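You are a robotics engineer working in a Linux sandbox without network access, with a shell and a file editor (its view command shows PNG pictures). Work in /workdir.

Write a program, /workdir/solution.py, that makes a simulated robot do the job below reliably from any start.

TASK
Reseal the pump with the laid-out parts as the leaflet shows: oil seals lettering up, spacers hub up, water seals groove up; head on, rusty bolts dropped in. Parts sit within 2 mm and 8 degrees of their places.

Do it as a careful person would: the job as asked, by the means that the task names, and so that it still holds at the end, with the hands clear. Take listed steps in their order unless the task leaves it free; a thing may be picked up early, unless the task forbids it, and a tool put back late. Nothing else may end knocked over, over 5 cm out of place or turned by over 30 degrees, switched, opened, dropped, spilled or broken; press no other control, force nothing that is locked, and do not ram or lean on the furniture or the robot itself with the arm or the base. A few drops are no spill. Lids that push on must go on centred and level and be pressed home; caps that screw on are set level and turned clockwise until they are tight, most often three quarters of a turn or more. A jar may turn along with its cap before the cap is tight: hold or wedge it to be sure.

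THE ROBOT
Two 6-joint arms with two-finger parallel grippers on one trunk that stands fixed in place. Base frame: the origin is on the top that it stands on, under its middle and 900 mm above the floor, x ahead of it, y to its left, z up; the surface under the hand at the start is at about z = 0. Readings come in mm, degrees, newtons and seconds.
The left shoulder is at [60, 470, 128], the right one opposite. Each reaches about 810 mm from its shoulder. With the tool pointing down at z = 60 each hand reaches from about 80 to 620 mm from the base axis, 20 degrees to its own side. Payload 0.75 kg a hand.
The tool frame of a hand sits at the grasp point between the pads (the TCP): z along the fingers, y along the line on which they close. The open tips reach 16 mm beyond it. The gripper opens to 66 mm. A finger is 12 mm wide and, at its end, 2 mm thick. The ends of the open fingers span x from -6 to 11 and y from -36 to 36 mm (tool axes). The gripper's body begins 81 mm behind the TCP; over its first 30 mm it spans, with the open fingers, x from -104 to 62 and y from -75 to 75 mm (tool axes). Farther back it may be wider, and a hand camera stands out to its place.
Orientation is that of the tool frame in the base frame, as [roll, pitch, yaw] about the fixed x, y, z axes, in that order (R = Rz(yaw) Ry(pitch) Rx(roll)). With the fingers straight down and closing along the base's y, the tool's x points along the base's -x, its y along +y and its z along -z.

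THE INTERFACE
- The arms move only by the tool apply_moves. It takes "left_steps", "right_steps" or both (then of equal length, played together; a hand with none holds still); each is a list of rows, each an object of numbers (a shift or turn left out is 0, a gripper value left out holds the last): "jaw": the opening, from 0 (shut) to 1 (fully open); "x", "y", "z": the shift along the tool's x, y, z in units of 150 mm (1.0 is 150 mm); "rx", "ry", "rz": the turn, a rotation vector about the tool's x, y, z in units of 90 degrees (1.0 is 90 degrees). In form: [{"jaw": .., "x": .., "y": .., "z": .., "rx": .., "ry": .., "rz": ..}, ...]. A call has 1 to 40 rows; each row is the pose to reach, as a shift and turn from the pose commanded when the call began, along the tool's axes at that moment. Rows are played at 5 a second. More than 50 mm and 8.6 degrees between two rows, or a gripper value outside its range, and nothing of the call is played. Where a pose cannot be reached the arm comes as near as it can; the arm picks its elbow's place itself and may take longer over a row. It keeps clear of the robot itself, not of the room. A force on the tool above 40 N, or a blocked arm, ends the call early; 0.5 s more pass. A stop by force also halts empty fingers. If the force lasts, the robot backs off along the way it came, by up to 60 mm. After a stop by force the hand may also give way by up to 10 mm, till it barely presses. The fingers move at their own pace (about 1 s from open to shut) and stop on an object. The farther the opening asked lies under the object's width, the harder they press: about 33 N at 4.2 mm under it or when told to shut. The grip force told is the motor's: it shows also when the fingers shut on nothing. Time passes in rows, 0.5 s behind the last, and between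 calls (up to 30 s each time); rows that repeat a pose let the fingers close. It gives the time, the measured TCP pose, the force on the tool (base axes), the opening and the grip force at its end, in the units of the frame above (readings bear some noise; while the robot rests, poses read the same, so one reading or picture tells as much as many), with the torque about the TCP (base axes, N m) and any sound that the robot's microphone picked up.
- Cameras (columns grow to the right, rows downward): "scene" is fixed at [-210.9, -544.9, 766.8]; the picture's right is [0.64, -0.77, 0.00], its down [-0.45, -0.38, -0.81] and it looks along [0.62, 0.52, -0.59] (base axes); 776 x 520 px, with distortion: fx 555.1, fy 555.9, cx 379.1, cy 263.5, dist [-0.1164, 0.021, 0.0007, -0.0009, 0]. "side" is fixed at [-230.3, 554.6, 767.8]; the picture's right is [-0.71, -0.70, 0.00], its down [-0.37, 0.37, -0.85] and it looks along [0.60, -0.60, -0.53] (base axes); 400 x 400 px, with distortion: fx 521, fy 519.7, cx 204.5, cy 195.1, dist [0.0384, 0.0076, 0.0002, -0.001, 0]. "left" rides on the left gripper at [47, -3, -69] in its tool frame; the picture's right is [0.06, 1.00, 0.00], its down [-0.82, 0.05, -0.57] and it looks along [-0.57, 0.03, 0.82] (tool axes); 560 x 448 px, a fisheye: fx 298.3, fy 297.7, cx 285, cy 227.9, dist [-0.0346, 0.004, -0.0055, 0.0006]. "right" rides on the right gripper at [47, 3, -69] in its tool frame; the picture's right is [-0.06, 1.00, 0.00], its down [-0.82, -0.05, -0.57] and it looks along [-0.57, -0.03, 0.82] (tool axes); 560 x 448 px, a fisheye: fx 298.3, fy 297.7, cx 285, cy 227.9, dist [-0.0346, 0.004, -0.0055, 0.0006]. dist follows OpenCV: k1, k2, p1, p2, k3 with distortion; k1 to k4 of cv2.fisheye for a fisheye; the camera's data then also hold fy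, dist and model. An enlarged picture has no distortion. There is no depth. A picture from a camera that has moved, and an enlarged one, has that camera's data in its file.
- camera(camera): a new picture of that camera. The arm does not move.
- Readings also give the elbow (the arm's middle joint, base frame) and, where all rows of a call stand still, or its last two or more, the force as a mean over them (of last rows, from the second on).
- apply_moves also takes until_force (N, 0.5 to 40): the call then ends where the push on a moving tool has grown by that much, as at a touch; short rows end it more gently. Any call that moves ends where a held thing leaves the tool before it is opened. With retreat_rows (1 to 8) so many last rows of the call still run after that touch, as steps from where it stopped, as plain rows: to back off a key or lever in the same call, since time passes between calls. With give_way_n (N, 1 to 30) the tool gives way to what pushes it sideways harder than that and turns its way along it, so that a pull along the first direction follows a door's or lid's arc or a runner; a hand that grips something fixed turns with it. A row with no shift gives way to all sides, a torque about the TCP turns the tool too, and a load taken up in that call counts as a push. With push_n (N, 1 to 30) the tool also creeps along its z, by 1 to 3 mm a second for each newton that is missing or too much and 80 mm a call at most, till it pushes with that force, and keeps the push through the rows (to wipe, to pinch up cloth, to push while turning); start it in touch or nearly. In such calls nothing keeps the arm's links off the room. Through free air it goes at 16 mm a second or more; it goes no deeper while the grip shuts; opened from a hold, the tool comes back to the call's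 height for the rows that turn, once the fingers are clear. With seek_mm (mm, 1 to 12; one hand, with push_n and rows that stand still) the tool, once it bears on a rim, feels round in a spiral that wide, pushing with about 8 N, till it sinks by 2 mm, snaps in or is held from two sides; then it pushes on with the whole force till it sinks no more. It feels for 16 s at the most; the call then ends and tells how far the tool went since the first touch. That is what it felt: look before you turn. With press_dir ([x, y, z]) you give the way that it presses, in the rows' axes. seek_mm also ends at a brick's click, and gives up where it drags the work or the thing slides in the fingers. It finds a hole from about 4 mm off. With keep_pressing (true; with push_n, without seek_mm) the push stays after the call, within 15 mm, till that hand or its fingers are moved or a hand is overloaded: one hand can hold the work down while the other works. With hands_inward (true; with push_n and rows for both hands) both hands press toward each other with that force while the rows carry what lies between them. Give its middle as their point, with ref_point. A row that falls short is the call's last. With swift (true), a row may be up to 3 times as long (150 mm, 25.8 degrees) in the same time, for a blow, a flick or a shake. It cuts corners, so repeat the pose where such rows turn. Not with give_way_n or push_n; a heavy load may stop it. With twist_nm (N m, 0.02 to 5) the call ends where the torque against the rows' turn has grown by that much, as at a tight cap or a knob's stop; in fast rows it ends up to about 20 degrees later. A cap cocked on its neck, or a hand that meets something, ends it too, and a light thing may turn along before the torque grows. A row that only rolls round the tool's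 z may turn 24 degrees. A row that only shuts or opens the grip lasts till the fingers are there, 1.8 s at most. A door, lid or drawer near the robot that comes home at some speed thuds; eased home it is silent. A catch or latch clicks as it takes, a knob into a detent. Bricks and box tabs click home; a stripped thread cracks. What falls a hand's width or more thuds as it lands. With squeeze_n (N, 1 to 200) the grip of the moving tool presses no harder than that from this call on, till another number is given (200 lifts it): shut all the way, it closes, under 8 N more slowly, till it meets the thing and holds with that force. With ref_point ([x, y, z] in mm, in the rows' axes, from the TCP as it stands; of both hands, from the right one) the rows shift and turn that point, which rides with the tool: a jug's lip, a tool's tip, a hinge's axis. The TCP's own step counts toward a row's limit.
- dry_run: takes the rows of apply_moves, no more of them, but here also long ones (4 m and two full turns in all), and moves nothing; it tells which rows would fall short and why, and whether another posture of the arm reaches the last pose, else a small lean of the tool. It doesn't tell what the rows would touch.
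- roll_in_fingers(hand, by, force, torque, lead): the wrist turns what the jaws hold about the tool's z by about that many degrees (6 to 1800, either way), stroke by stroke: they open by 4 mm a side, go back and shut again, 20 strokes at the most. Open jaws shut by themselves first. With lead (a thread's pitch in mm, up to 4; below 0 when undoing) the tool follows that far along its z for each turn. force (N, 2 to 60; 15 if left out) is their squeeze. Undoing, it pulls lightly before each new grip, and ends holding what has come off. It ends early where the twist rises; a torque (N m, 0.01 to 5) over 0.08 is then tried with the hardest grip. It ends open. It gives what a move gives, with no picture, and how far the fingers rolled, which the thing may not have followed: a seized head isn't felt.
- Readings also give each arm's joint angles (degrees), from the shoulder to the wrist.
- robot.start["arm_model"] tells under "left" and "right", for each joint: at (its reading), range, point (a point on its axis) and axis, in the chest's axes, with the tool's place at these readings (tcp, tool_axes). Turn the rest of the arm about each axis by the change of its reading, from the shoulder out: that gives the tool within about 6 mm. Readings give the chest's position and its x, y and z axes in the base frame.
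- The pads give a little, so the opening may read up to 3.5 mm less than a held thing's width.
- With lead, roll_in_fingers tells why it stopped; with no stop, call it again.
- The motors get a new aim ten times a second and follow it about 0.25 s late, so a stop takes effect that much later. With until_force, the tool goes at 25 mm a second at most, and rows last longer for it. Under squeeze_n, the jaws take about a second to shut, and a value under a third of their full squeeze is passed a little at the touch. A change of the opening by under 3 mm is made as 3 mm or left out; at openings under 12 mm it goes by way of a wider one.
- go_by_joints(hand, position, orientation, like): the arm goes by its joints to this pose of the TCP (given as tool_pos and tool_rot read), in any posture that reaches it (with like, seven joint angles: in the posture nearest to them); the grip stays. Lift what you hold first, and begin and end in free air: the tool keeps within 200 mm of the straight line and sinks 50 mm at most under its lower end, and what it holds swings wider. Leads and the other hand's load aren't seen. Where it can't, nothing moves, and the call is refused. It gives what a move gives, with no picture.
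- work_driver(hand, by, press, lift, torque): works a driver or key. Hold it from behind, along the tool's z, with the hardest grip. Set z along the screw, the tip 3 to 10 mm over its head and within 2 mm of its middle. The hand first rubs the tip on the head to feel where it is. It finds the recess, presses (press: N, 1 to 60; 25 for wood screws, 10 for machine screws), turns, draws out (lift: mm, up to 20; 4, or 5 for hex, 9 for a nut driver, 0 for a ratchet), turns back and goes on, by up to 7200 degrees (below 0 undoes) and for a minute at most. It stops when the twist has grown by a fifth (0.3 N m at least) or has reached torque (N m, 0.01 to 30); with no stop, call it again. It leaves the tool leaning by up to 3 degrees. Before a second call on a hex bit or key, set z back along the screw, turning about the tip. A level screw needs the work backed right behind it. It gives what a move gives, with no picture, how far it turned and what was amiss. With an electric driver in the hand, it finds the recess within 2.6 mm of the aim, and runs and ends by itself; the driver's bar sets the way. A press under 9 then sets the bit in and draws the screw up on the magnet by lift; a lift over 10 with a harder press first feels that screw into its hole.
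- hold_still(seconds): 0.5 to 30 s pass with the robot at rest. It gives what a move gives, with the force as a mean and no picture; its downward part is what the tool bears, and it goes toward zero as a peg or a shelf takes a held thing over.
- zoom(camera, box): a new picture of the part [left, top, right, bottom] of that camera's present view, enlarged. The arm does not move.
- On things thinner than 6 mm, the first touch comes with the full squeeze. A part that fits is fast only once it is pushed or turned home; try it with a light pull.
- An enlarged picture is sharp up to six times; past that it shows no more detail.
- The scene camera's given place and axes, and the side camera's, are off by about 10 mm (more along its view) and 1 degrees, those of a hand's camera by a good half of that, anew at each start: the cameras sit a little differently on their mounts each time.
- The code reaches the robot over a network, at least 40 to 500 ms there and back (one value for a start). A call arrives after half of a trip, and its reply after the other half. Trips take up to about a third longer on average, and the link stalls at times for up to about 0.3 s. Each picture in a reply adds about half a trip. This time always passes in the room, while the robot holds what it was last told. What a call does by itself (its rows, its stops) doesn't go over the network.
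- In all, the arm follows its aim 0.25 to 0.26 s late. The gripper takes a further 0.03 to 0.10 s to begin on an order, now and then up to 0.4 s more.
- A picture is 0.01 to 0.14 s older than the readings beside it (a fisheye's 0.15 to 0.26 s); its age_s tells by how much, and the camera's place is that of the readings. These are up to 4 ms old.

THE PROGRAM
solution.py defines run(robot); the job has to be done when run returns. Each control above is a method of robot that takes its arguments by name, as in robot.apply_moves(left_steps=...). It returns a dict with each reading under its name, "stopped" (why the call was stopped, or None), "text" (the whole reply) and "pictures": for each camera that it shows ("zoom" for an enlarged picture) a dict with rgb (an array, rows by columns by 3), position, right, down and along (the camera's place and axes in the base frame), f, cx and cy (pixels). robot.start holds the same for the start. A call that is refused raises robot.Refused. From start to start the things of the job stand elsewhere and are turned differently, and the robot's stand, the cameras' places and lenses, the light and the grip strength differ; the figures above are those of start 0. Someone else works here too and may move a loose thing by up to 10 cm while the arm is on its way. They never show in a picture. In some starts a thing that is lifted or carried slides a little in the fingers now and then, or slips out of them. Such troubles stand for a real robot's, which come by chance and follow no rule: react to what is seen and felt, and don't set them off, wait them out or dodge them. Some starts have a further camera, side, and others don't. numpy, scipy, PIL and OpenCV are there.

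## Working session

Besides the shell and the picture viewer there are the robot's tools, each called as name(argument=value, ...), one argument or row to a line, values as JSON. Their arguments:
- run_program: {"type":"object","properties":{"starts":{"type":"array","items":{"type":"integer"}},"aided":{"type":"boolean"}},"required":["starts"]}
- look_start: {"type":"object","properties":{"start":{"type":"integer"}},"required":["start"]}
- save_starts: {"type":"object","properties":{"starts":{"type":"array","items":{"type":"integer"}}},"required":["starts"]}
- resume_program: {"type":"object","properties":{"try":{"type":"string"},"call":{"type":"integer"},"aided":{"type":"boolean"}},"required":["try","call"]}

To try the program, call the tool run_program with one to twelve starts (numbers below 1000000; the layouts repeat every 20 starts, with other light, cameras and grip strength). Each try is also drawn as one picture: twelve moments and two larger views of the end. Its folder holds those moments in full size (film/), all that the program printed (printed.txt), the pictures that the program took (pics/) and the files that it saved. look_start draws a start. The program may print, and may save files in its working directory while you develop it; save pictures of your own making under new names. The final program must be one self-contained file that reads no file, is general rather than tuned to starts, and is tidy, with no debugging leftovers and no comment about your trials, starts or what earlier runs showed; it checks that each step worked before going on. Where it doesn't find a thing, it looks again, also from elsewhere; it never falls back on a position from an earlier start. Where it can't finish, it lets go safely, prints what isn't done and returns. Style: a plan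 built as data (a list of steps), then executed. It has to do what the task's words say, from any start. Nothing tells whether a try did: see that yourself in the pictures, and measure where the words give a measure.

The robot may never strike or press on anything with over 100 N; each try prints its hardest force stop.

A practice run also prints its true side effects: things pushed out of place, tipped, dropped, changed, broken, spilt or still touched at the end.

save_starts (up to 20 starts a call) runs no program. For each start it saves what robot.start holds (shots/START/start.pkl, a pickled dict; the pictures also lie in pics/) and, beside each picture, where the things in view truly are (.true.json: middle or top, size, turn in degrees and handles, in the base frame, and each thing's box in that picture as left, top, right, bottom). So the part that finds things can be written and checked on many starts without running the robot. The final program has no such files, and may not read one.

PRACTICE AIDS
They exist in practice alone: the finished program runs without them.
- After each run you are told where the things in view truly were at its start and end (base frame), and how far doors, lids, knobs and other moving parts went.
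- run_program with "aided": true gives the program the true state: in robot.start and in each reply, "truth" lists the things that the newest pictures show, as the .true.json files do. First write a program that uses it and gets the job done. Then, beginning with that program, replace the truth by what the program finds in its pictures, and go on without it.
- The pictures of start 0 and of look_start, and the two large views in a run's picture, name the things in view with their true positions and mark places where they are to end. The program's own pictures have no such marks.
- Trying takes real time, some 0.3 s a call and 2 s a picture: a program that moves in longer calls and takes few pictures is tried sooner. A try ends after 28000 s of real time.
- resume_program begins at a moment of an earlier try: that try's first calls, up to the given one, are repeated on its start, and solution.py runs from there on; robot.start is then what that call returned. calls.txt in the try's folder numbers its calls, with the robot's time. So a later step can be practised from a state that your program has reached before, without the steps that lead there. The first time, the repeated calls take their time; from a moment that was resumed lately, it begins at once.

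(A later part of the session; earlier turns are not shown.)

```bash
cd /workdir; cat dev/src/f_bench.py dev/src/g_stock.py dev/src/i_rings.py
```

```text
# ---------------------------------------------------------------- what stands on the bench

TRUNK_ROOM = 50.0  # round the robot's own trunk
PUMP_HEIGHT = 81.0
PUMP_BOXES = [(-66, 66, -97, 97, 14), (-45, 45, -68, 68, 82), (-8, 8, -38, 38, 103), (-50, 50, 68, 135, 100)]
HEAD_BOXES = [(-30, 30, -67, 67, 25), (-10, 10, -67, 67, 48), (-11, 11, -42, 42, 58)]


class Part:
    """A loose part: where it lies, or how a hand holds it."""

    def __init__(self, kind, pose):
        self.kind, self.pose = kind, pose
        self.fitted = self.upturned = False
        self.hold = self.first_hold = None

    @property
    def shape(self):
        shape = "spacer" if self.kind.endswith("spacer") else self.kind
        return "upturned " + shape if self.upturned else shape

    @property
    def middle(self):
        return middle_of(self.kind, self.pose)


def disc(radius):
    return cv2.getStructuringElement(cv2.MORPH_ELLIPSE, (2 * radius + 1, 2 * radius + 1))


def finger_points(jaw):
    """Points on the fingers, in the tool's frame."""
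    return np.array([TIP + (x * (6 + 0.15 * back), side * (jaw / 2 + out * min(2 + 0.5 * back, 38)), -back)
                     for back in (0, 4, 9, 16, 25, 36, 50, 65, 80) for x in (-1, -0.5, 0, 0.5, 1)
                     for side in (-1, 1) for out in (0, 1)])


BODY = np.array([(x, y, z) for x in np.linspace(-62, 62, 7) for y in np.linspace(-75, 75, 8) for z in (-81, -125)]
                + [(x, y, z) for x in (-104, -83) for y in (-30, -10, 10, 30) for z in (-81, -125)]
                + [(x, y, z) for x in (30, 50, 70) for y in (-22, 0, 22) for z in (-64, -90)]
                + [(45 * x, 45 * y, z) for x, y, _ in spokes(8) for z in (-160, -200)], float)


class Bench:
    """A map of heights: the pump, the parts and all else that the survey showed."""

    def __init__(self, chart, pump, parts):
        self.low, self.pump, self.parts = chart.low, pump, parts
        self.clutter = np.zeros(chart.dark.shape, np.float32)
        known = cv2.dilate(np.uint8(self.heights() > 0), disc(3))
        brass = cv2.dilate(known, disc(25)) & cv2.dilate(np.uint8(chart.yellow > 0.08), disc(3))
        taken = cv2.morphologyEx(np.uint8(chart.taken()) & ~(known | brass), cv2.MORPH_OPEN, disc(1))
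        broad = taken & cv2.dilate(cv2.morphologyEx(taken, cv2.MORPH_OPEN, disc(16)), disc(8))
        rim = np.ones_like(taken)
        rim[1:-35, 1:-1] = chart.views[1:-35, 1:-1] == 0
        self.clutter += np.maximum(7 * taken, 19 * broad)
        self.clutter[(rim & taken) > 0] = 100

    def draw_boxes(self, heights, pose, boxes, foot):
        for x0, x1, y0, y1, top in sorted(boxes, key=lambda box: box[4]):
            corners = pose([(x0, y0, 0), (x1, y0, 0), (x1, y1, 0), (x0, y1, 0)])[:, :2] - self.low
            cv2.fillConvexPoly(heights, np.int32(np.round(corners[:, ::-1])), float(foot + top))

    def heights(self, but=None):
        heights = self.clutter.copy()
        self.draw_boxes(heights, self.pump, PUMP_BOXES, 0)
        for part in self.parts:
            if part is but or part.hold is not None:
                continue
            if part.kind == "head":
                self.draw_boxes(heights, part.pose, HEAD_BOXES, part.pose.p[2])
                continue
            ends = part.pose(np.outer((0, -34) if part.kind == "bolt" else (0, 0), UP))
            width, top = {"bolt": (9, 5), "spacer": (26, 8)}.get(part.kind.split()[-1], (21, 5))
            layer = np.zeros_like(heights)
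            cv2.line(layer, *np.int32(np.round(ends[:, 1::-1] - self.low[::-1])).tolist(), float(ends[0, 2] + top), width)
            heights = np.maximum(heights, layer)
        return heights

    def under(self, image, points):
        """A map's values under these points."""
        index = np.clip(np.round(points[..., :2] - self.low).astype(int), 0, np.array(image.shape) - 1)
        return image[index[..., 0], index[..., 1]]

    def room(self, but=None):
        """How far each spot lies from the nearest thing and from the map's edge."""
        return ndimage.distance_transform_edt(np.pad(self.heights(but)[1:-1, 1:-1] == 0, 1))


class Clearance:
    """Judges poses of a hand against the heights on the bench."""

    def __init__(self, bench, jaw, but=None):
        self.under, self.heights = bench.under, bench.heights(but)
        self.near = cv2.dilate(self.heights, disc(3))
        self.wide = cv2.dilate(self.heights, disc(10))
        self.fingers = finger_points(jaw)

    def clear(self, points, gap):
        return bool((points[:, 2] > self.under(self.wide, points) + gap).all() and radial(points).min() > TRUNK_ROOM)

    def cost(self, pose):
        """Grows as the fingers come near small things; infinite if the hand would strike something."""
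        fingers, body = pose(self.fingers), pose(BODY)
        near = self.under(self.near, fingers)
        if not self.clear(body, 5) or ((near > 12) & (near > fingers[:, 2])).any():
            return math.inf
        height = np.maximum(fingers[:, 2], 0.1)
        return 3.0 * (self.under(self.heights, fingers) > height).sum() + 0.7 * (near > height).sum()

    def passes(self, poses, load):
        """Whether the hand, and these points of its load, can swing through these poses."""
        return self.clear(np.concatenate([pose(np.r_[self.fingers, BODY, load]) for pose in poses]), 12)

    def shows(self, camera, point):
        """Whether nothing stands between a camera and the neighbourhood of a point."""
        sight = point + np.linspace(0.1, 0.9, 25)[:, None] * (camera - point)
        return bool((self.under(self.wide, sight) < np.maximum(sight[:, 2], 15)).all())
# ---------------------------------------------------------------- taking stock

NO_LOAD = np.zeros((0, 3))
SPACERS = ("scuffed spacer", "clean spacer", "clean spacer")


def cheapest(options, surcharge=lambda option: 0.0):
    """Of tuples that begin with a cost, the cheapest with its surcharge added; None if all are infinite."""
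    best = (math.inf,)
    for option in sorted(options, key=lambda option: option[0]):
        if option[0] >= best[0]:
            break
        cost = option[0] + surcharge(option)
        if cost < best[0]:
            best = (cost,) + option[1:]
    return best if best[0] < math.inf else None


class Workcell:
    """The two arms and what they know of the bench."""

    def __init__(self, robot):
        self.left, self.right = self.arms = [Arm(robot, hand) for hand in HANDS]
        self.left.other, self.right.other = self.right, self.left
        self.parts, self.bench, self.pump, self.active = [], None, None, None
        self.level, self.surveys = 0.0, 0
        self.spacer_tops, self.bosses, self.bolt_views = {}, {}, {}

    # -- moving about

    def use(self, arm):
        """Get the other arm out of the way."""
        if self.active not in (None, arm):
            park(self.active)
        self.active = arm

    def go(self, arm, goal, jaw=None, load=NO_LOAD, pace=35.0):
        """Travel to a true pose, as low as the things on the way allow."""
        self.use(arm)
        clearance = Clearance(self.bench, max(arm.jaw, jaw or 0))
        for _ in range(3):
            for height in range(30, 250, 20):
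                legs = arm.route(goal, height, pace)
                swing_over = arm.steps(legs[-3][0], legs[-2][0], 12, False)
                if clearance.passes([arm.true_pose(q) for q in swing_over], load):
                    break
            stopped = arm.follow(legs, jaw)
            if not stopped or (stopped == OUT_OF_REACH and norm(arm.true_pose().p - goal.p) < 12):
                return
        raise Failed("the %s arm was stopped on its way" % arm.hand)

    def view(self, point, distance, arms=None, yaws=range(-180, 180, 15), slant=18.0):
        """Bring a hand camera to look at a point from about this slant; gives the arm."""
        def blocked(option):
            _, arm, pose = option
            return 0.0 if clearance.passes([pose], NO_LOAD) and clearance.shows(pose(arm.mount.p), point) else math.inf

        clearance, options = Clearance(self.bench, OPEN), []
        for arm, yaw, lean, aim in product(arms or self.arms, yaws, range(-40, 21, 10), (TIP, TIP + 22 * EX)):
            sight = unit(aim - arm.mount.p)
            pose = pose_at(point, arm.mount.p + distance * sight, attitude(yaw, lean))
            q = arm.joints(pose)
            if q is not None:
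                cost = arm.strain(q) + 0.6 * abs(angle_between(pose.rot @ sight, -UP) - slant)
                options.append((cost + 0.03 * np.abs(q - arm.q).max() + 8 * (arm is not self.active), arm, pose))
        best = cheapest(options, blocked)
        if best is None:
            if distance > 260:
                raise Failed("no hand can get a view of %s" % np.round(point))
            return self.view(point, distance + 30, arms, yaws, slant)
        self.go(best[1], best[2], OPEN)
        return best[1]

    # -- the survey

    def survey(self):
        """Pictures of the whole bench; the first ones calibrate the arms, later ones come from elsewhere."""
        pictures = []
        if self.bench is None:
            for arm in self.arms:
                arm.take_command()
            self.active = self.left
        for arm in reversed(self.arms):
            self.use(arm)
            for pose in survey_poses(arm, self.surveys):
                if self.bench is None:
                    arm.travel(pose, 150)
                else:
                    while not Clearance(self.bench, OPEN).passes([pose], NO_LOAD):
                        pose = pose.shifted(20 * UP)
                    if arm.margin(arm.joints(pose)) < 3:
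                        continue
                    self.go(arm, pose, OPEN)
                pictures.append(arm.look())
        self.surveys += 1
        if self.bench is None:
            calibrate(self.arms, pictures)
        return pictures

    def take_stock(self):
        """Survey the bench and make out the parts that are new or have moved."""
        pictures = self.survey()
        chart = Map(pictures, self.level + 3)
        measured = self.pump is not None
        if not measured:
            middle, yaw, score = chart.pump()
            if score < 0.4:
                raise Lost("the pump was not found")
        pump = self.pump if measured else Pose(middle + PUMP_HEIGHT * UP, rot_z(yaw))
        before = [part for part in self.parts if not part.fitted]
        self.parts = [part for part in self.parts if part.fitted]
        for seen in self.candidates(chart, pump):
            same = [part for part in before if part.kind.endswith(seen.kind) and radial(part.middle - seen.middle) < 7]
            self.parts.append(same[0] if same else seen)
        self.name_spacers(pictures)
        self.bench = Bench(chart, pump, self.parts)
        if not measured:
            self.measure_pump()
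        self.name_seals()
        self.bench = Bench(chart, self.pump, self.parts)
        note("stock", [(p.kind, p.middle) for p in self.parts])

    def candidates(self, chart, pump):
        """What the map shows of loose parts, clear of the pump and the head."""
        def loose(spot):
            x, y, _ = pump.inv()(spot)
            return (abs(x) > 66 or not -97 < y < 140) and not any((np.abs(head.pose.inv()(spot))[:2] < (32, 68)).all()
                                                                  for head in heads)

        heads, table = [], self.level * UP
        middle, yaw, score = chart.head()
        if score > 0.45 and not self.count("head", fitted=True):
            heads.append(Part("head", Pose(middle + table, rot_z(yaw))))
        parts = list(heads)
        for kind, found, count in (("seal", chart.seals(), 9), ("spacer", chart.spacers(), 3), ("bolt", chart.bolts(), 5)):
            found = [spot for spot in found if loose(spot[0])]
            for spot in [spot for spot in found if spot[1] > 0.45 * found[0][1]][:count - self.count(kind, fitted=True)]:
                parts.append(Part(kind, resting(kind, spot[0] + table, spot[2] if kind == "bolt" else 0)))
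        return parts

    def count(self, kind, fitted=None):
        return sum(part.kind.endswith(kind) and fitted in (None, part.fitted) for part in self.parts)

    def name_spacers(self, pictures):
        """Of the spacers without a name, the dullest is the scuffed one if that is missing."""
        names = list(SPACERS)
        for part in self.parts:
            if part.kind in names:
                names.remove(part.kind)
        nameless = [(brassiness(pictures, part.pose.p), part) for part in self.parts if part.kind == "spacer"]
        note("spacers", [(b, p.pose.p) for b, p in nameless])
        if len(set(names)) == 1 or (len(nameless) == len(names) and not any(math.isnan(b) for b, _ in nameless)):
            for name, (_, part) in zip(names, sorted(nameless, key=lambda pair: pair[0])):
                part.kind = name

    def name_seals(self):
        """Look at the dark rings from close by, the likeliest first, till six seals are known."""
        while self.count("oil seal") < 3 or self.count("water seal") < 3:
            nameless = [part for part in self.parts if part.kind == "seal"]
            if not nameless:
                break
            part = max(nameless[:max(1, 6 - self.count(" seal"))], key=lambda part: part.pose.p[1])
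            fit, kind = see_seal(self.view(part.middle, 125).zoom(part.middle, 22), part.pose, 6)
            note("inspect", kind, part.pose.p, fit.pose.p, angle_between(fit.pose.rot[:, 2], UP), fit.share)
            part.kind, part.pose = kind or "seal", fit.pose
            if kind is None:
                self.parts.remove(part)
        self.parts[:] = [part for part in self.parts if part.kind != "seal"]
        levels = [part.pose.p[2] for part in self.parts if part.kind.endswith("seal") and not part.fitted]
        if len(levels) > 3:
            change = float(np.median(levels)) - self.level
            self.level += change
            for part in self.parts:
                if not part.fitted and not part.kind.endswith("seal"):
                    part.pose = part.pose.shifted(change * UP)

    def measure_pump(self):
        pictures, pump = [], self.bench.pump
        for yaw, slant, reach in ((-90, 17, 24), (-45, 27, 5)):
            self.view(pump.p, 175, [self.left], [heading(pump.rot[:, 0]) + yaw], slant)
            pictures.append(self.left.zoom(pump(np.r_[HOLES, PLUNGERS]), reach + 5))
            fit = see_pump(pictures, pump, reach)
            pump = fit.pose
            note("pump", pump.p, heading(pump.rot[:, 0]), fit.share, [fit.share_of(k) for k in range(6)])
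        if fit.share < 0.45:
            raise Lost("the pump's holes and plungers were not made out")
        self.pump = self.bench.pump = pump
        self.plungers = pump(PLUNGERS)
# ---------------------------------------------------------------- fitting the rings

SEATS = {"oil seal": 0.0, "spacer": 4.6}  # above the pump's top
SPACER_HEIGHT = 8.1
# The way of a ring onto a plunger's top: mm toward its low side, mm up, degrees of tilt.
HOOK = [(2.2, 3.5, 30), (2.2, -1.2, 30), (-1.8, -1.2, 30), (-1.8, -2, 15), (-1.3, -2.8, 0)]


class RingFitter(Handler):
    """Puts rings on the plungers."""

    def seat(self, part, index):
        z = self.spacer_tops[index] if part.kind == "water seal" else self.pump.p[2] + SEATS[part.shape]
        return np.r_[self.plungers[index, :2], z]

    def along_pump(self, lean=0.0):
        """The attitude in which the fingers close across the row of plungers."""
        return attitude(heading(-self.pump.rot[:, 1]), lean)

    def ring_over(self, part, index, beyond, up, tilt):
        """The tool's pose that holds a ring beyond and above a plunger's top, its far side tilted down."""
        ahead = -self.pump.rot[:, 1]
        rot = self.along_pump(math.degrees(math.asin(part.hold.rot[0, 2])))
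        rot = turn(np.cross(UP, ahead) * tilt) @ swing(rot @ part.hold.rot[:, 2], UP) @ rot
        return pose_at(self.plungers[index] + beyond * ahead + up * UP, part.hold.p, rot)

    def take_aim(self, part, index, tilt, heights):
        """Measure the held ring and its plunger, whose top is at one of these heights, in one picture."""
        arm = self.left
        for _ in range(3):
            if part.hold is None:
                self.fetch(part)
            self.go(arm, self.ring_over(part, index, 16, 16, tilt), load=load_points(part))
            self.check_held(part, arm)
            picture = arm.zoom([self.plungers[index], arm.true_pose()(part.hold.p)], 15)
            share = self.measure_hold(part, arm, picture)
            if share > WELL_SEEN and suits_fitting(part):
                top = np.r_[self.plungers[index, :2], self.pump.p[2]]
                fit = see_plunger(picture, top, self.seat(part, index)[2], heights)
                note("plunger", index, self.pump.inv()(fit.pose.p), fit.share)
                if fit.share > 0.3:
                    self.plungers[index] = fit.pose.p
                return
            self.put_down(part, arm)
        raise Lost("the %s does not stay in the fingers" % part.kind)

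    def hook_on(self, part, index):
        """Hook the bore of a tilted ring over its plunger and level it; gives whether it then slides down."""
        arm, top, at = self.left, self.plungers[index], partial(self.ring_over, part, index)
        beyond, _, tilt = HOOK[0]
        arm.move(at(beyond, 13, tilt), at(beyond, 9, tilt), pace=6)
        arm.align(part.hold.p, at(*HOOK[1])(part.hold.p), 0.8, 4)
        stop = self.pump.p[2] + PLUNGER_STOP - top[2]
        arm.move(*[at(*step) for step in HOOK], at(0, stop - 8, 0), pace=1.5, rest=2)
        felt = arm.true_pose()(part.hold.p) - top
        share = self.measure_hold(part, arm, arm.zoom(top, 19), top)
        ring = arm.true_pose() @ part.hold
        note("hooked", felt, ring.p - top, angle_between(ring.rot[:, 2], UP), arm.reading["left_ft_force"])
        return (share >= HELD and max(felt[2], ring.p[2] - top[2]) < stop - 4.2 and radial(ring.p - top) < 3
                and angle_between(ring.rot[:, 2], UP) < 15)

    def look_at_seat(self, part, index):
        """Find a ring on its plunger; gives its offset from its seat and its tilt."""
        arm, top, seat = self.left, self.plungers[index], self.seat(part, index)
        middle = (seat + top) / 2
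        for yaw in (0, 40, -30):
            arm.move(pose_at(middle, TIP + 38 * unit(TIP - arm.mount.p), rot_z(yaw) @ self.along_pump(-5)), jaw=40, pace=12)
            fit = see_threaded_ring(arm.zoom(middle, 22), part.shape, top, seat[2])
            offset, tilt = fit.pose.p - seat, angle_between(fit.pose.rot[:, 2], UP)
            note("RESULT", part.kind, index, offset, "tilt", tilt, int(heading(fit.pose.rot[:, 2])), fit.share)
            if fit.share > 0.45:
                part.pose = fit.pose
                return offset, tilt
        raise Lost("the %s is not on its plunger" % part.kind)

    def take_off(self, part):
        """Take a ring that sits askew, the fingers closing along the line about which it is tilted."""
        arm, axis, yaw = self.left, part.pose.rot[:, 2], heading(-self.pump.rot[:, 1])
        width, opening, level, _, _ = grip_of(part)
        if angle_between(axis, UP) > 8:
            yaw = min(heading(axis), heading(-axis), key=lambda way: abs(wrap(way - yaw - 40)))
        rot = swing(UP, unit(axis + UP) if angle_between(axis, UP) > 15 else axis) @ attitude(yaw)
        goal = pose_at(part.pose.p + level * axis, TIP, rot)
        arm.move(goal.shifted(28 * UP), goal.shifted(10 * UP), jaw=min(opening, width + 7), pace=10)
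        arm.align(TIP, goal(TIP), 0.6)
        arm.lower(TIP, goal(TIP)[2], urges=1)
        return self.take(part, arm) >= HELD

    def thread_ring(self, part, index):
        """Bring an oil seal or a spacer down its plunger; the fingers open only at the seat."""
        arm, on_plunger = self.left, False
        if part.kind == "oil seal":
            self.push_in_plunger(index, self.pump.p[2] + PLUNGER_STOP)
        for attempt in range(8):
            if not on_plunger:
                self.take_aim(part, index, 11, np.arange(13.5, 22.6 if attempt else 15.1, 0.75))
                if self.hook_on(part, index):
                    arm.rise(self.seat(part, index)[2] - 2 - arm.true_pose()(part.hold.p)[2], 3, rest=2)
                    note("seat", arm.true_pose()(part.hold.p) - self.seat(part, index), arm.reading["left_ft_force"])
                elif self.is_gripped(part, arm):
                    arm.rise(22)
                    if self.is_gripped(part, arm):
                        continue
                self.release(part, arm, max(self.plungers[index, 2] + 6 - arm.true_pose()(TIP)[2], 5))
            offset, tilt = self.look_at_seat(part, index)
            if offset[2] < 3 and radial(offset) < 2 and tilt < 8:
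                self.spacer_tops[index] = part.pose.p[2] + SPACER_HEIGHT
                return
            on_plunger = not self.take_off(part)
        raise Failed("the %s does not go onto its plunger" % part.kind)

    def push_in_plunger(self, index, stop):
        """A plunger that stands far out gives way under a hard ring and wedges a soft one."""
        arm, top = self.left, self.plungers[index]
        self.go(arm, pose_at(np.r_[top[:2], self.pump.p[2] + 28], TIP, self.along_pump()), 0)
        for push in (7, 10, 14):
            arm.lower(TIP, stop - push, 2, rest=3)
            note("pushed in", index, arm.true_pose()(TIP) - np.r_[top[:2], stop], arm.reading["left_ft_force"])
            if arm.true_pose()(TIP)[2] < stop + 1.2:
                break
        top[2] = stop
        arm.rise(14)

    def lay_on(self, part, index):
        """Set a level ring down on its seat; the hand gives way outward as it bears down."""
        arm, seat = self.left, self.seat(part, index)
        goal = self.ring_over(part, index, 0, seat[2] - self.plungers[index, 2], 0)
        arm.follow([(arm.above(goal, 16), 6, True), (arm.above(goal, 7), 3, False)])
        drift = 0.5 * unit((seat - arm.kin.shoulder) * [1, 1, 0])
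        for landing in range(4):
            if landing:
                arm.lower(part.hold.p, seat[2] + 6)
            arm.align(part.hold.p, seat - drift, 0.45, 8)
            arm.lower(part.hold.p, seat[2] - 1.2, 1.5, rest=2)
            miss = (arm.true_pose()(part.hold.p) - seat) * [1, 1, 0]
            note("laid", arm.true_pose()(part.hold.p) - seat, arm.jaw)
            if norm(miss) < 0.85:
                break
            drift += 0.4 * miss
        self.release(part, arm, 12)

    def rub_in(self, part, index):
        """Press lightly on a ring that rests on its plunger's edge, and draw it about till it sinks."""
        arm, seat = self.left, self.seat(part, index)
        offset = (part.pose.p - seat) * [1, 1, 0]

        def tips_at(shift, z):
            return pose_at(seat + shift + z * UP, TIP, self.along_pump())

        arm.move(tips_at(offset, 20), tips_at(offset, 12), jaw=15, pace=8)
        arm.align(TIP, seat + offset + 6 * UP, 0.6, 4)
        arm.lower(TIP, seat[2] + 3.2, 1.5)
        note("rub", arm.true_pose()(TIP) - seat, arm.jaw)
        ways = np.r_[[-unit(offset)], spokes(8) @ rot_z(heading(-offset)).T, [0 * UP]]
        arm.move(*[tips_at(2.3 * way, 3.2) for way in ways], pace=1.2)
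        note("rubbed", arm.true_pose()(TIP) - seat)
        arm.rise(12)

    def lay_ring(self, part, index):
        """Put a water seal on its spacer, round the end of the plunger."""
        self.push_in_plunger(index, self.spacer_tops[index] + PLUNGER_STOP - SEATS["spacer"] - SPACER_HEIGHT)
        on_plunger = False
        for attempt in range(6):
            if not on_plunger:
                self.take_aim(part, index, 0, [self.plungers[index, 2] - self.pump.p[2]])
                self.lay_on(part, index)
            for rubs in range(3):
                offset, tilt = self.look_at_seat(part, index)
                slack = 1 + 0.15 * attempt
                if offset[2] < slack and radial(offset) < slack and tilt < 3 * slack:
                    return
                if rubs == 2 or radial(offset) > 1.2:
                    break
                self.rub_in(part, index)
            on_plunger = not self.take_off(part)
        raise Failed("the %s does not go onto its plunger" % part.kind)
```

View /tmp/m.png

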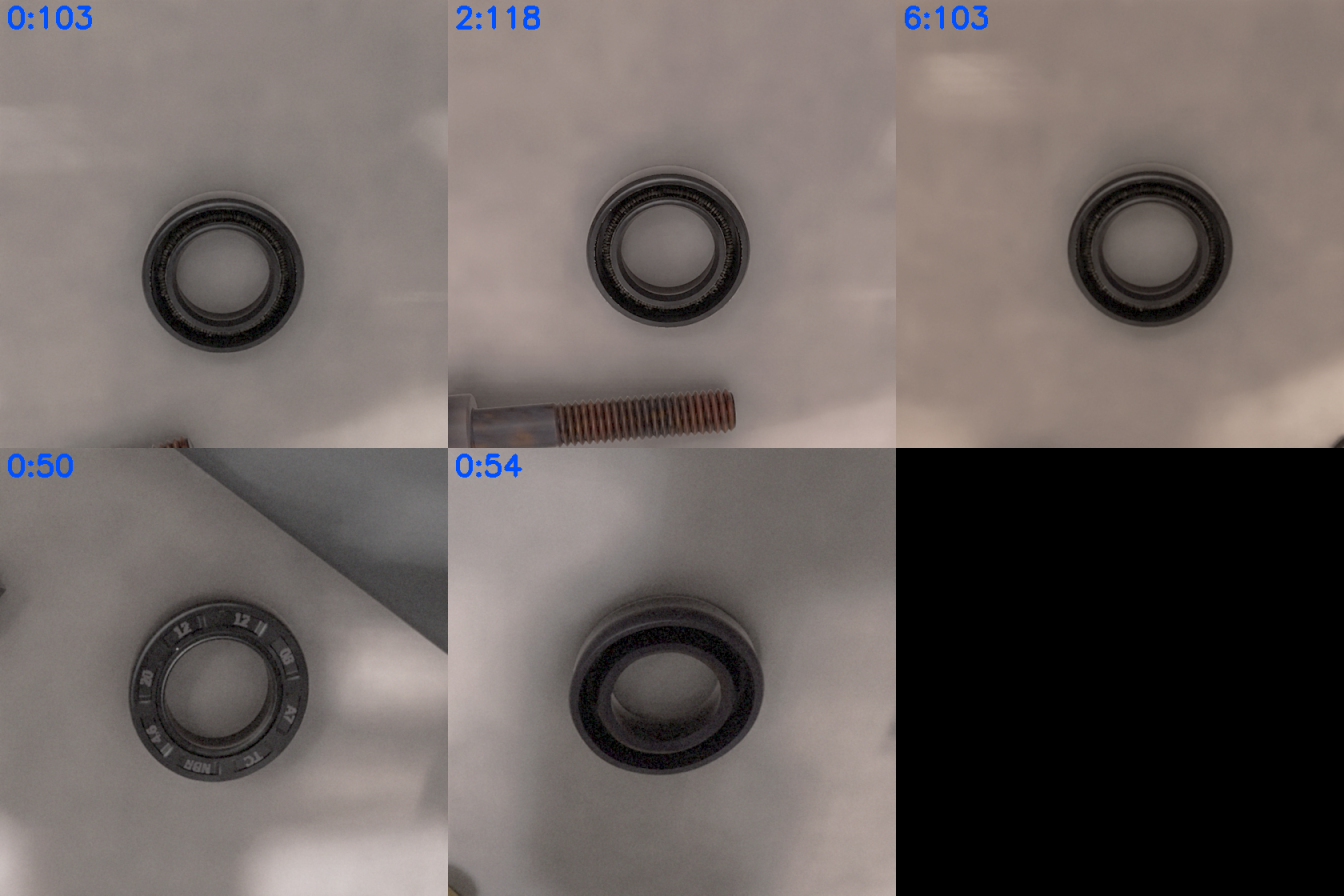

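```bash
cd /workdir; cat dev/src/j_head.py dev/src/k_bolts.py
```

```text
# ---------------------------------------------------------------- fitting the head

HEAD_WEIGHT = 11.0
TOWER_GRIP, CARRYING_GRIP = 39.0, 37.5  # the levels at which the fingers take a tower
TOWER_WIDTH = 26.0
# Where the head is aimed on the pump, try after try: mm aside, degrees of twist.
HEAD_SEARCH = [(0, 0), (0, 0), (0, 0), (1.6, 0), (-1.6, 0), (0, 1.3), (0, -1.3), (3, 0), (-3, 0)]
SHOULDER_TORQUE = 11.6  # N m with which the shoulder still lifts
PLATE = np.array([(x, y, 0) for x in np.linspace(-29, 29, 5) for y in np.linspace(-66, 66, 10)])


def tower_grasp(side, lean, askew=0.0, roll=0.0, level=TOWER_GRIP):
    """The tool's pose in the head's frame; the fingers close across the head's width."""
    return pose_at(level * UP, TIP - 5 * UP, rot_z(side) @ turn((roll, 0, 0)) @ attitude(askew, lean))


def closes_on_tower(grasp):
    """Whether the fingers stay clear of the outer towers when they hold the middle one."""
    points = grasp(finger_points(TOWER_WIDTH + 0.4))
    outer = radial(np.abs(points) - (0, 30, 0))
    return not ((outer < np.where(points[:, 2] < 47, 13, 11)) & (points[:, 2] < HEAD_HEIGHT + 2)).any()


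def holds_tower(arm):
    return -3 < arm.jaw - TOWER_WIDTH < 7


def is_empty(arm):
    return arm.jaw < 10


def is_on_pump(part):
    return part.pose.p[2] > PUMP_HEIGHT / 2


def shoulder_torque(arm, pose):
    """What the arm's own weight and the head's ask of the shoulder."""
    elbow, wrist, tool = arm.kin.frames(arm.kin.inverse(pose))
    weights = 20.6 * (elbow - arm.kin.shoulder) + 12.5 * (wrist - elbow) + 4.35 * (tool.p - wrist)
    out = rot_z(heading(wrist - arm.kin.shoulder))[:, 0]
    return (weights + 10.3 * (tool(TIP) - arm.kin.shoulder)) @ out / 1000


def swung(arm, pose, rise, waist, twist):
    """A tool's pose after the elbow has raised the wrist, the waist has turned and the hand has swung round the wrist."""
    elbow, wrist, _ = arm.kin.frames(arm.kin.inverse(pose))
    z = wrist[2] - elbow[2] + rise
    wrist = elbow + unit((wrist - elbow) * [1, 1, 0]) * math.sqrt(arm.kin.fore ** 2 - z ** 2) + z * UP
    wrist = arm.kin.shoulder + rot_z(waist) @ (wrist - arm.kin.shoulder)
    return pose_at(wrist, -arm.kin.hand * UP, rot_z(waist + twist) @ pose.rot)


class HeadFitter(RingFitter):
    """Brings the head within the shoulder's strength and sets it on the pump."""

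    def find_head(self, part, arms=None):
        """Look at the head from above; gives whether its fifth boss was made out."""
        best = None
        for slant in (8, 30):
            arm = self.view(part.pose((HEAD_HEIGHT + 4) * UP), 150, arms, slant=slant)
            fit, lead = see_head(arm.zoom(part.pose(HOLES + BOSS_HEIGHT * UP), 26), part.pose, 16)
            note("head", fit.pose.p, fit.pose.p - part.pose.p, heading(fit.pose.rot[:, 0]), fit.share, lead, [fit.share_of(k) for k in range(7)])
            if best is None or fit.share > best[0].share:
                best = fit, lead
            if fit.share > 0.6 and lead > 12:
                break
        if best[0].share < 0.42:
            raise Lost("the head is not where it stood")
        part.pose = best[0].pose
        return best[1] > 12

    def carrying_grasp(self, part):
        """A grasp in which the left arm can lift the head and set it on the pump; None if there is none."""
        arm, clearance, options = self.left, Clearance(self.bench, 42, part), []
        for side, lean in product((-90, 90), range(-20, 16, 5)):
            grasp = tower_grasp(side, lean, level=CARRYING_GRIP)
            poses = [part.pose @ grasp, self.pump @ grasp]
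            poses += [poses[0].shifted((self.pump.p[2] + 50 - part.pose.p[2]) * UP), poses[1].shifted(40 * UP)]
            cost = sum(arm.strain(arm.joints(pose)) for pose in poses) / 2 + 0.3 * abs(lean + 5)
            if cost < math.inf and max(shoulder_torque(arm, pose) for pose in poses) < SHOULDER_TORQUE:
                options.append((cost, grasp))
        best = cheapest(options, lambda option: 0.0 if is_on_pump(part) else clearance.cost(part.pose @ option[1]))

    def hops(self, part):
        """Arms, grasps, and turns of waist and hand that bring the head to a free spot nearer by, with their costs."""
        room, clearance, home = self.bench.room(part), Clearance(self.bench, 42, part), self.left.kin.shoulder
        turns = np.array(list(product(range(-60, 61, 4), range(-160, 161, 10))))
        by_waist, by_both = (np.array([rot_z(waist + k * twist).T for waist, twist in turns]) for k in (0, 1))
        options = []
        for side, lean, askew, roll in product((-90, 90), range(-54, -11, 7), (-7, 0, 7), (-8, 0, 8)):
            grasp = tower_grasp(side, lean, askew, roll)
            pose = part.pose @ grasp
            if not closes_on_tower(grasp) or clearance.cost(pose) > 0:
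                continue
            for arm in self.arms:
                q = arm.joints(pose)
                if arm.margin(q) < 3 or q[ELBOW] < 36:
                    continue
                wrist = pose(-arm.kin.hand * UP)
                plate = (((wrist - arm.kin.shoulder) @ by_waist)[:, None] + (part.pose(PLATE) - wrist) @ by_both
                         + arm.kin.shoulder)
                reach, gap = radial(plate.mean(1) - home), self.bench.under(room, plate).min(1)
                cost = (np.maximum(0, reach - 400) * 0.3 + np.maximum(0, 16 - gap) * 2 + np.abs(turns) @ (0.1, 0.04)
                        + 1.5 * max(0, 66 - q[ELBOW]) + 0.2 * abs(lean) + 0.5 * abs(askew) + 0.9 * abs(roll))
                nearer = reach < radial(part.pose.p - home) - 30
                options += [(cost[k], arm, grasp, *turns[k]) for k in np.flatnonzero(nearer & (gap > 7))]
        return sorted(options, key=lambda option: option[0])

    def plan_hop(self, part):
        """The arm, the grasp, the rise and the turns of the best hop whose way is clear."""
        clearance = Clearance(self.bench, 42, part)
        for _, arm, grasp, waist, twist in self.hops(part):
            start, load = part.pose @ grasp, grasp.inv()(PLATE)
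            end = swung(arm, start, 0, waist, twist)
            if arm.margin(arm.joints(end)) < 6 or clearance.cost(end) > 0:
                continue
            for rise in (26, 38, 52):
                path = [swung(arm, start, rise, waist * t, twist * t) for t in np.linspace(0, 1, 24)]
                joints = np.array([q for q in map(arm.joints, path) if arm.margin(q) > 3])
                if len(joints) < len(path) or np.abs(np.diff(joints, axis=0)).max() > 25:
                    break
                if clearance.passes(path, load):
                    return arm, grasp, rise, waist, twist
        raise Failed("there is no way to bring the head nearer")

    def close_on_tower(self, part, arm, grasp):
        goal = part.pose @ grasp
        self.go(arm, arm.true_pose(arm.above(goal, 32)), 44)
        arm.follow([(arm.above(goal, 8), 6, False)])
        arm.align(TIP, goal(TIP), 1.0, 4)
        arm.lower(TIP, goal(TIP)[2], urges=1)
        note("round tower", (goal.inv() @ arm.true_pose())(TIP) - TIP)
        wrist = arm.true_pose()(-arm.kin.hand * UP)
        arm.align(TIP, wrist + unit(goal(TIP) - wrist) * norm(arm.true_pose()(TIP) - wrist), 1.3, 3)
        arm.relax()
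        arm.grip(0)
        part.hold = arm.true_pose().inv() @ part.pose
        note("took head", arm.hand, arm.jaw, (goal.inv() @ arm.true_pose())(TIP) - TIP, arm.reading[arm.hand + "_gripper_force"], arm.reading["time"])
        if not holds_tower(arm):
            self.let_go_of_head(part, arm)
            raise Lost("the head is not in the fingers")

    def take_head(self, part, arm, grasp):
        self.close_on_tower(part, arm, grasp)
        arm.load = HEAD_WEIGHT

    def set_head_back(self, part, arm):
        """Set the head down where it was taken, if it is still in the fingers."""
        if not is_empty(arm):
            there = part.pose @ part.hold.inv()
            if radial(there.p - arm.true_pose().p) > 15:
                self.go(arm, there.shifted(45 * UP), load=part.hold(PLATE - 20 * UP), pace=18)
            arm.move(there.shifted(4 * UP), pace=3, rest=2)
        pose = part.pose
        self.let_go_of_head(part, arm)
        part.pose = pose

    def let_go_of_head(self, part, arm):
        arm.load = 0.0
        arm.relax()
        pose = arm.true_pose() @ part.hold
        part.pose, part.hold = Pose(pose.p, rot_z(heading(pose.rot[:, 0]))), None
        arm.grip(44)
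        arm.rise(36)

    def hop(self, part):
        """Far out the shoulder cannot lift the head, but it can hold still while the other joints move it."""
        arm, grasp, rise, waist, twist = self.plan_hop(part)
        note("hop", arm.hand, rise, waist, twist, arm.joints(part.pose @ grasp))
        self.take_head(part, arm, grasp)
        start, level = arm.true_pose(), part.pose.p[2]

        def height():
            return (arm.true_pose() @ part.hold).p[2] - level

        for _ in range(8):
            if not holds_tower(arm):
                break
            if height() < rise - 5:
                arm.move(swung(arm, arm.true_pose(), rise - height() + 1, 0, 0), pace=5, rest=2)
                note("lifted", height(), arm.q, arm.reading[arm.hand + "_ft_force"], arm.jaw)
                continue
            arm.relax()
            here = arm.true_pose()
            wrists = [pose(-arm.kin.hand * UP) - arm.kin.shoulder for pose in (start, here)]
            waist_left = waist - wrap(heading(wrists[1]) - heading(wrists[0]))
            twist_left = wrap(waist + twist - waist_left - turn_of(here.rot @ start.rot.T)[2])
            count = 3 + int(max(abs(waist_left + twist_left) / 3.5, abs(twist_left) / 3.5, abs(waist_left)))
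            eased = (1 - np.cos(np.linspace(0, math.pi, count)[1:])) / 2
            stopped = arm.move(*[swung(arm, here, 0, waist_left * t, twist_left * t) for t in eased], rest=2)
            note("swung", (arm.true_pose() @ part.hold).p, arm.q, arm.reading[arm.hand + "_ft_force"], arm.jaw)
            if not stopped:
                break
        if is_empty(arm):
            return self.set_head_back(part, arm)
        for _ in range(4):
            before = height()
            arm.rise(-before - 5, 4, rest=2)
            note("set down", height(), arm.q, arm.reading[arm.hand + "_ft_force"], arm.jaw, arm.reading["time"])
            if not 3 < height() < before - 3:
                break
        self.let_go_of_head(part, arm)
        part.pose.p[2] = level

    def sight_pump(self, grasp):
        """The pump as seen from the posture in which the head will be set on it, so that the arm's errors cancel."""
        self.go(self.left, (self.pump @ grasp).shifted(5 * UP), 50)
        fit = Fit([self.left.zoom(self.pump(HOLES), 12)], partial(pump_outline, plungers=()), self.pump,
                  (1, 1, 1, 0.1, 0.1, 0.3), reaches=(8, 6, 4, 3), least=0.03)
        note("seat", fit.pose.p - self.pump.p, turn_of(self.pump.rot.T @ fit.pose.rot), fit.share, [fit.share_of(k) for k in range(5)])
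        return fit.pose if fit.share > 0.4 else self.pump

    def see_head_in_hand(self, part):
        """Measure how the head sits in the left hand; gives its pose."""
        arm = self.left
        picture = arm.zoom((arm.true_pose() @ part.hold)(HOLES + BOSS_HEIGHT * UP), 14)
        fit = see_held_head(picture, part.hold)
        note("head in hand", (part.hold.inv() @ picture.tool.inv() @ fit.pose).p, turn_of((picture.tool @ part.hold).rot.T @ fit.pose.rot), fit.share, arm.jaw, arm.reading["time"])
        if fit.share > 0.4:
            part.hold = picture.tool.inv() @ fit.pose
        return arm.true_pose() @ part.hold

    def land_head(self, part, seat):
        """Lower the head over the rings; where it rests on the spacers' flanges, rub it about till it sinks.

        In a weak grip it creeps down all the while it hangs, so it is looked at before each move.
        """
        arm, taken, across = self.left, part.hold.p, rot_z(heading(seat.p - self.left.kin.shoulder))[:, 1]
        for aside, twist in HEAD_SEARCH:
            if is_empty(arm):
                return
            head = self.see_head_in_hand(part)
            point, height = part.hold.p, head.p[2] - seat.p[2]
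            note("over pump", aside, twist, (head.p - seat.p) @ rot_z(heading(across) - 90), turn_of(seat.rot.T @ head.rot), arm.reading["left_ft_force"])
            if height < 2:
                return
            if height > 12.5:
                crept = max(0.0, norm(point - taken) - 2.5)
                arm.follow([(arm.above(seat.shifted(5 * UP) @ part.hold.inv(), 20), 4, True)], rest=2)
                arm.align(point, seat(8 * UP), 0.8, 1 if crept > 2 else 4)
                note("aligned", (arm.true_pose()(point) - seat.p) @ rot_z(heading(across) - 90), arm.reading["time"])
                arm.lower(point, seat.p[2] + 3.5 + 0.6 * crept, rest=2)
            else:
                spin = twist + wrap(heading(seat.rot[:, 0]) - heading(head.rot[:, 0]))
                arm.rub(point, seat.p + aside * across + (height - 4.5) * UP, spin, 4)
            note("came to", (arm.true_pose()(point) - seat.p) @ rot_z(heading(across) - 90), arm.reading["time"])
            if arm.true_pose()(point)[2] < seat.p[2] + 5.8:
                arm.lower(point, seat.p[2] - 5, 2, rest=2)

    def set_head_on(self, part, seat):
        """Set the head that is in the fingers on the pump and let go of it."""
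        arm = self.left
        if is_on_pump(part):
            arm.rise(2, 2, rest=2)
        else:
            self.go(arm, seat.shifted(42 * UP) @ part.hold.inv(), load=part.hold(PLATE - 8 * UP), pace=18)
        self.land_head(part, seat)
        dropped = is_empty(arm)
        self.let_go_of_head(part, arm)
        if dropped:
            part.pose = seat.shifted(3 * UP)

    def fit_head(self, part, _):
        seat = self.pump
        for _ in range(8):
            known = self.find_head(part, [self.left] if is_on_pump(part) else None)
            off = self.pump.inv() @ part.pose
            note("RESULT head", off.p, turn_of(off.rot))
            if radial(off.p) < 2.2 and abs(off.p[2]) < 2 and abs(heading(off.rot[:, 0])) < 4:
                return
            grasp = self.carrying_grasp(part) if known or is_on_pump(part) else None
            if grasp is None:
                self.hop(part)
                continue
            if not is_on_pump(part):
                seat = self.sight_pump(grasp)
                self.find_head(part)
            self.take_head(part, self.left, grasp)
            self.set_head_on(part, seat)
        raise Failed("the head does not sit on the pump")
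# ---------------------------------------------------------------- dropping the bolts in

BOLT_TILT = 18.0
# Places of a bolt's tip at a boss: mm toward its low side, mm up, share of the tilt.
SIGHTED, DIPPED, SUNK = (10, 32, 1), (-1.8, -2.5, 1), (0, -12, 0)
# Where the tip is set down, try after try: mm aside, mm short of the hole's middle, mm pressed.
BOLT_TRIES = [(0, 1.8, 4.5), (0, 2.4, 5.5), (1.0, 1.8, 4.5), (-1.0, 1.8, 4.5)]
STANDING_BOLT = BOSS_HEIGHT + 16


class BoltFitter(HeadFitter):
    """Drops bolts into the head's bosses."""

    @property
    def head(self):
        return next(part for part in self.parts if part.kind == "head")

    def bolt_over(self, part, boss, way, side, beyond, up, share):
        """The tool's pose that holds a bolt's tip over a boss.

        The bolt leans toward one finger, for it would swivel if it leant any other way.
        """
        low, rot = side * rot_z(way)[:, 1], attitude(way + 180)
        rot = turn(np.cross(UP, low) * share * BOLT_TILT) @ swing(rot @ part.hold.rot[:, 2], UP) @ rot
        return pose_at(boss + beyond * low + up * UP, part.hold(-BOLT_LENGTH * UP), rot)

    def approach(self, part, boss):
        """The hand's heading and the side to which the bolt leans; None if this grip allows none."""
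        def nearness(option):
            poses = option[1]
            tilted, deep = (self.head.pose.inv() @ pose for pose in poses[1:])
            gaps = [gap_to_head(tilted(finger_points(10)), STANDING_BOLT).min() - 4,
                    gap_to_head(tilted(part.hold(np.outer((3, -3, -9, -15), UP)))).min() - 9,
                    gap_to_head(deep(finger_points(14)), STANDING_BOLT).min() - 1]
            clear = min(gaps) > -3.7 and all(clearance.clear(pose(BODY), 5) for pose in poses)
            return 4 * sum(max(0, 1.5 - gap) for gap in gaps) if clear else math.inf

        arm, clearance, options = self.left, Clearance(self.bench, 14), []
        for way, side in product(range(-180, 180, 5), (-1, 1)):
            poses = [self.bolt_over(part, boss, way, side, *step) for step in (SIGHTED, DIPPED, SUNK)]
            options.append((0.5 * sum(arm.strain(arm.joints(pose)) for pose in poses), poses, way, side))
        best = cheapest(options, nearness)
        return best and best[2:]

    def sight_bolt(self, part, index):
        """Measure the held bolt and its boss in one picture; gives the approach, or None for a poor grip."""
        arm, boss = self.left, self.bosses[index]
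        approach = self.approach(part, boss)
        if approach is None:
            return None
        self.go(arm, self.bolt_over(part, boss, *approach, *SIGHTED), load=load_points(part))
        self.check_held(part, arm)
        picture = arm.zoom(np.r_[[boss], arm.true_pose()(load_points(part))], 10)
        if self.measure_hold(part, arm, picture) < HELD or not suits_fitting(part):
            return None
        fit = see_boss(picture, boss, 4.5)
        note("boss", index, fit.pose.p - boss, fit.share, approach, arm.q)
        if fit.share > 0.6:
            boss[:] = fit.pose.p
        return approach

    def hook_in(self, part, index, approach, attempt):
        """Dip the low edge of a bolt's tip into a boss, draw it across and stand it up; gives whether it is in."""
        arm, boss, tip = self.left, self.bosses[index], part.hold(-BOLT_LENGTH * UP)
        aside, back, press = BOLT_TRIES[attempt % len(BOLT_TRIES)]
        at = partial(self.bolt_over, part, boss + aside * rot_z(approach[0])[:, 0], *approach)
        outward = unit((boss - arm.kin.shoulder) * [1, 1, 0])

        def beyond_and_up():
            offset = (arm.true_pose()(tip) - boss) @ rot_z(approach[0])
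            note("tip", offset * [1, approach[1], 1])
            return approach[1] * offset[1], offset[2]

        note("try", attempt, aside, back, press)
        arm.move(at(3 - back, 12, 1), at(-back, 8, 1), at(-back, 5, 1), pace=5)
        arm.align(tip, at(-back, 0, 1)(tip) - 0.6 * outward, 0.7, 4)
        arm.lower(tip, boss[2] - press, 1.5, rest=2)
        up = beyond_and_up()[1]
        for draw in (1, 2.5, 4.5, 7):
            arm.drag(tip, at(draw, min(up - 2, -press), 1)(tip))
            beyond, up = beyond_and_up()
            if beyond > -0.2:
                break
        arm.move(at(draw + 1, -5, 0.5), at(draw + 0.5, -7, 0), pace=1.5, rest=2)
        if beyond_and_up()[1] < -1.5:
            arm.move(at(*SUNK), pace=1.5, rest=2)
            if beyond_and_up()[1] < -6.5 and shank_in_boss(arm.zoom(boss, 16), boss):
                return True
        note("missed")
        arm.move(at(0, 8, 0), at(3, 18, 0.5), pace=5)
        return False

    def bolt_state(self, index):
        """Look at the bolt in a boss from where it was let go."""
        arm, boss, view = self.left, self.bosses[index], self.bolt_views[index]
        if norm(arm.true_pose().p - view.p) > 8:
            self.go(arm, view, 30)
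        return see_dropped_bolt(arm.zoom(boss + 12 * UP, 24), boss)

    def drop_bolt(self, part, index):
        arm = self.left
        self.bosses.setdefault(index, self.head.pose(HOLES[index] + BOSS_HEIGHT * UP))
        for attempt in range(4 * len(BOLT_TRIES)):
            if part.hold is None:
                self.fetch(part)
            approach = self.sight_bolt(part, index)
            if approach and self.hook_in(part, index, approach, attempt):
                break
            if approach is None or (attempt + 1) % len(BOLT_TRIES) == 0:
                self.check_held(part, arm)
                self.put_down(part, arm)
        else:
            raise Failed("the bolt does not go into its hole")
        arm.grip(14)
        part.hold, part.pose = None, Pose(self.bosses[index], LEVEL)
        above = arm.true_pose().shifted(14 * UP)
        arm.move(above, above.shifted(-42 * rot_z(approach[0])[:, 0]), pace=8)
        arm.grip(30)
        self.bolt_views[index] = arm.true_pose()
        state = self.bolt_state(index)
        note("RESULT bolt", index, state)
        if state == "empty":
            raise Lost("the bolt is not in its hole")

    def work_head_about(self, end, attempt):
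        """Twist the head to and fro by an outer tower, drawing it every way in turn, each time a little harder."""
        arm, phase = self.left, np.linspace(0, 2 * math.pi, 81)[1:]
        self.close_on_tower(self.head, arm, tower_grasp(-90, -5).shifted(30 * end * EY))
        start, way = arm.true_pose(), phase / 2 + attempt
        out = rot_z(heading(start.p - arm.kin.shoulder)) * min(1 + 0.3 * attempt, 2.2)
        petals = np.sin(2.5 * phase)[:, None] * np.c_[4 * np.cos(way), 11 * np.sin(way), 0 * way]
        arm.move(*[pose_at(start(TIP) + out @ petal, TIP, rot_z(twist) @ start.rot)
                   for petal, twist in zip(petals, 2 * np.sin(10 * phase))], rest=2)
        arm.relax()
        self.head.hold = None
        arm.grip(38)
        arm.rise(30)

    def settle_bolts(self):
        """Bolts stand on the pump's top where the head sits a little off; work it about till all have dropped."""
        standing = sorted(self.bolt_views)
        for attempt in range(16):
            note("settle", attempt, standing)
            while standing and self.bolt_state(standing[-1]) == "down":
                standing.pop()
            if not standing:
                return
            end = np.sign(HOLES[standing[-1], 1])
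            self.work_head_about(end if end and attempt % 3 < 2 else (-1) ** attempt, attempt)
        raise Failed("not all bolts drop into the pump")
```

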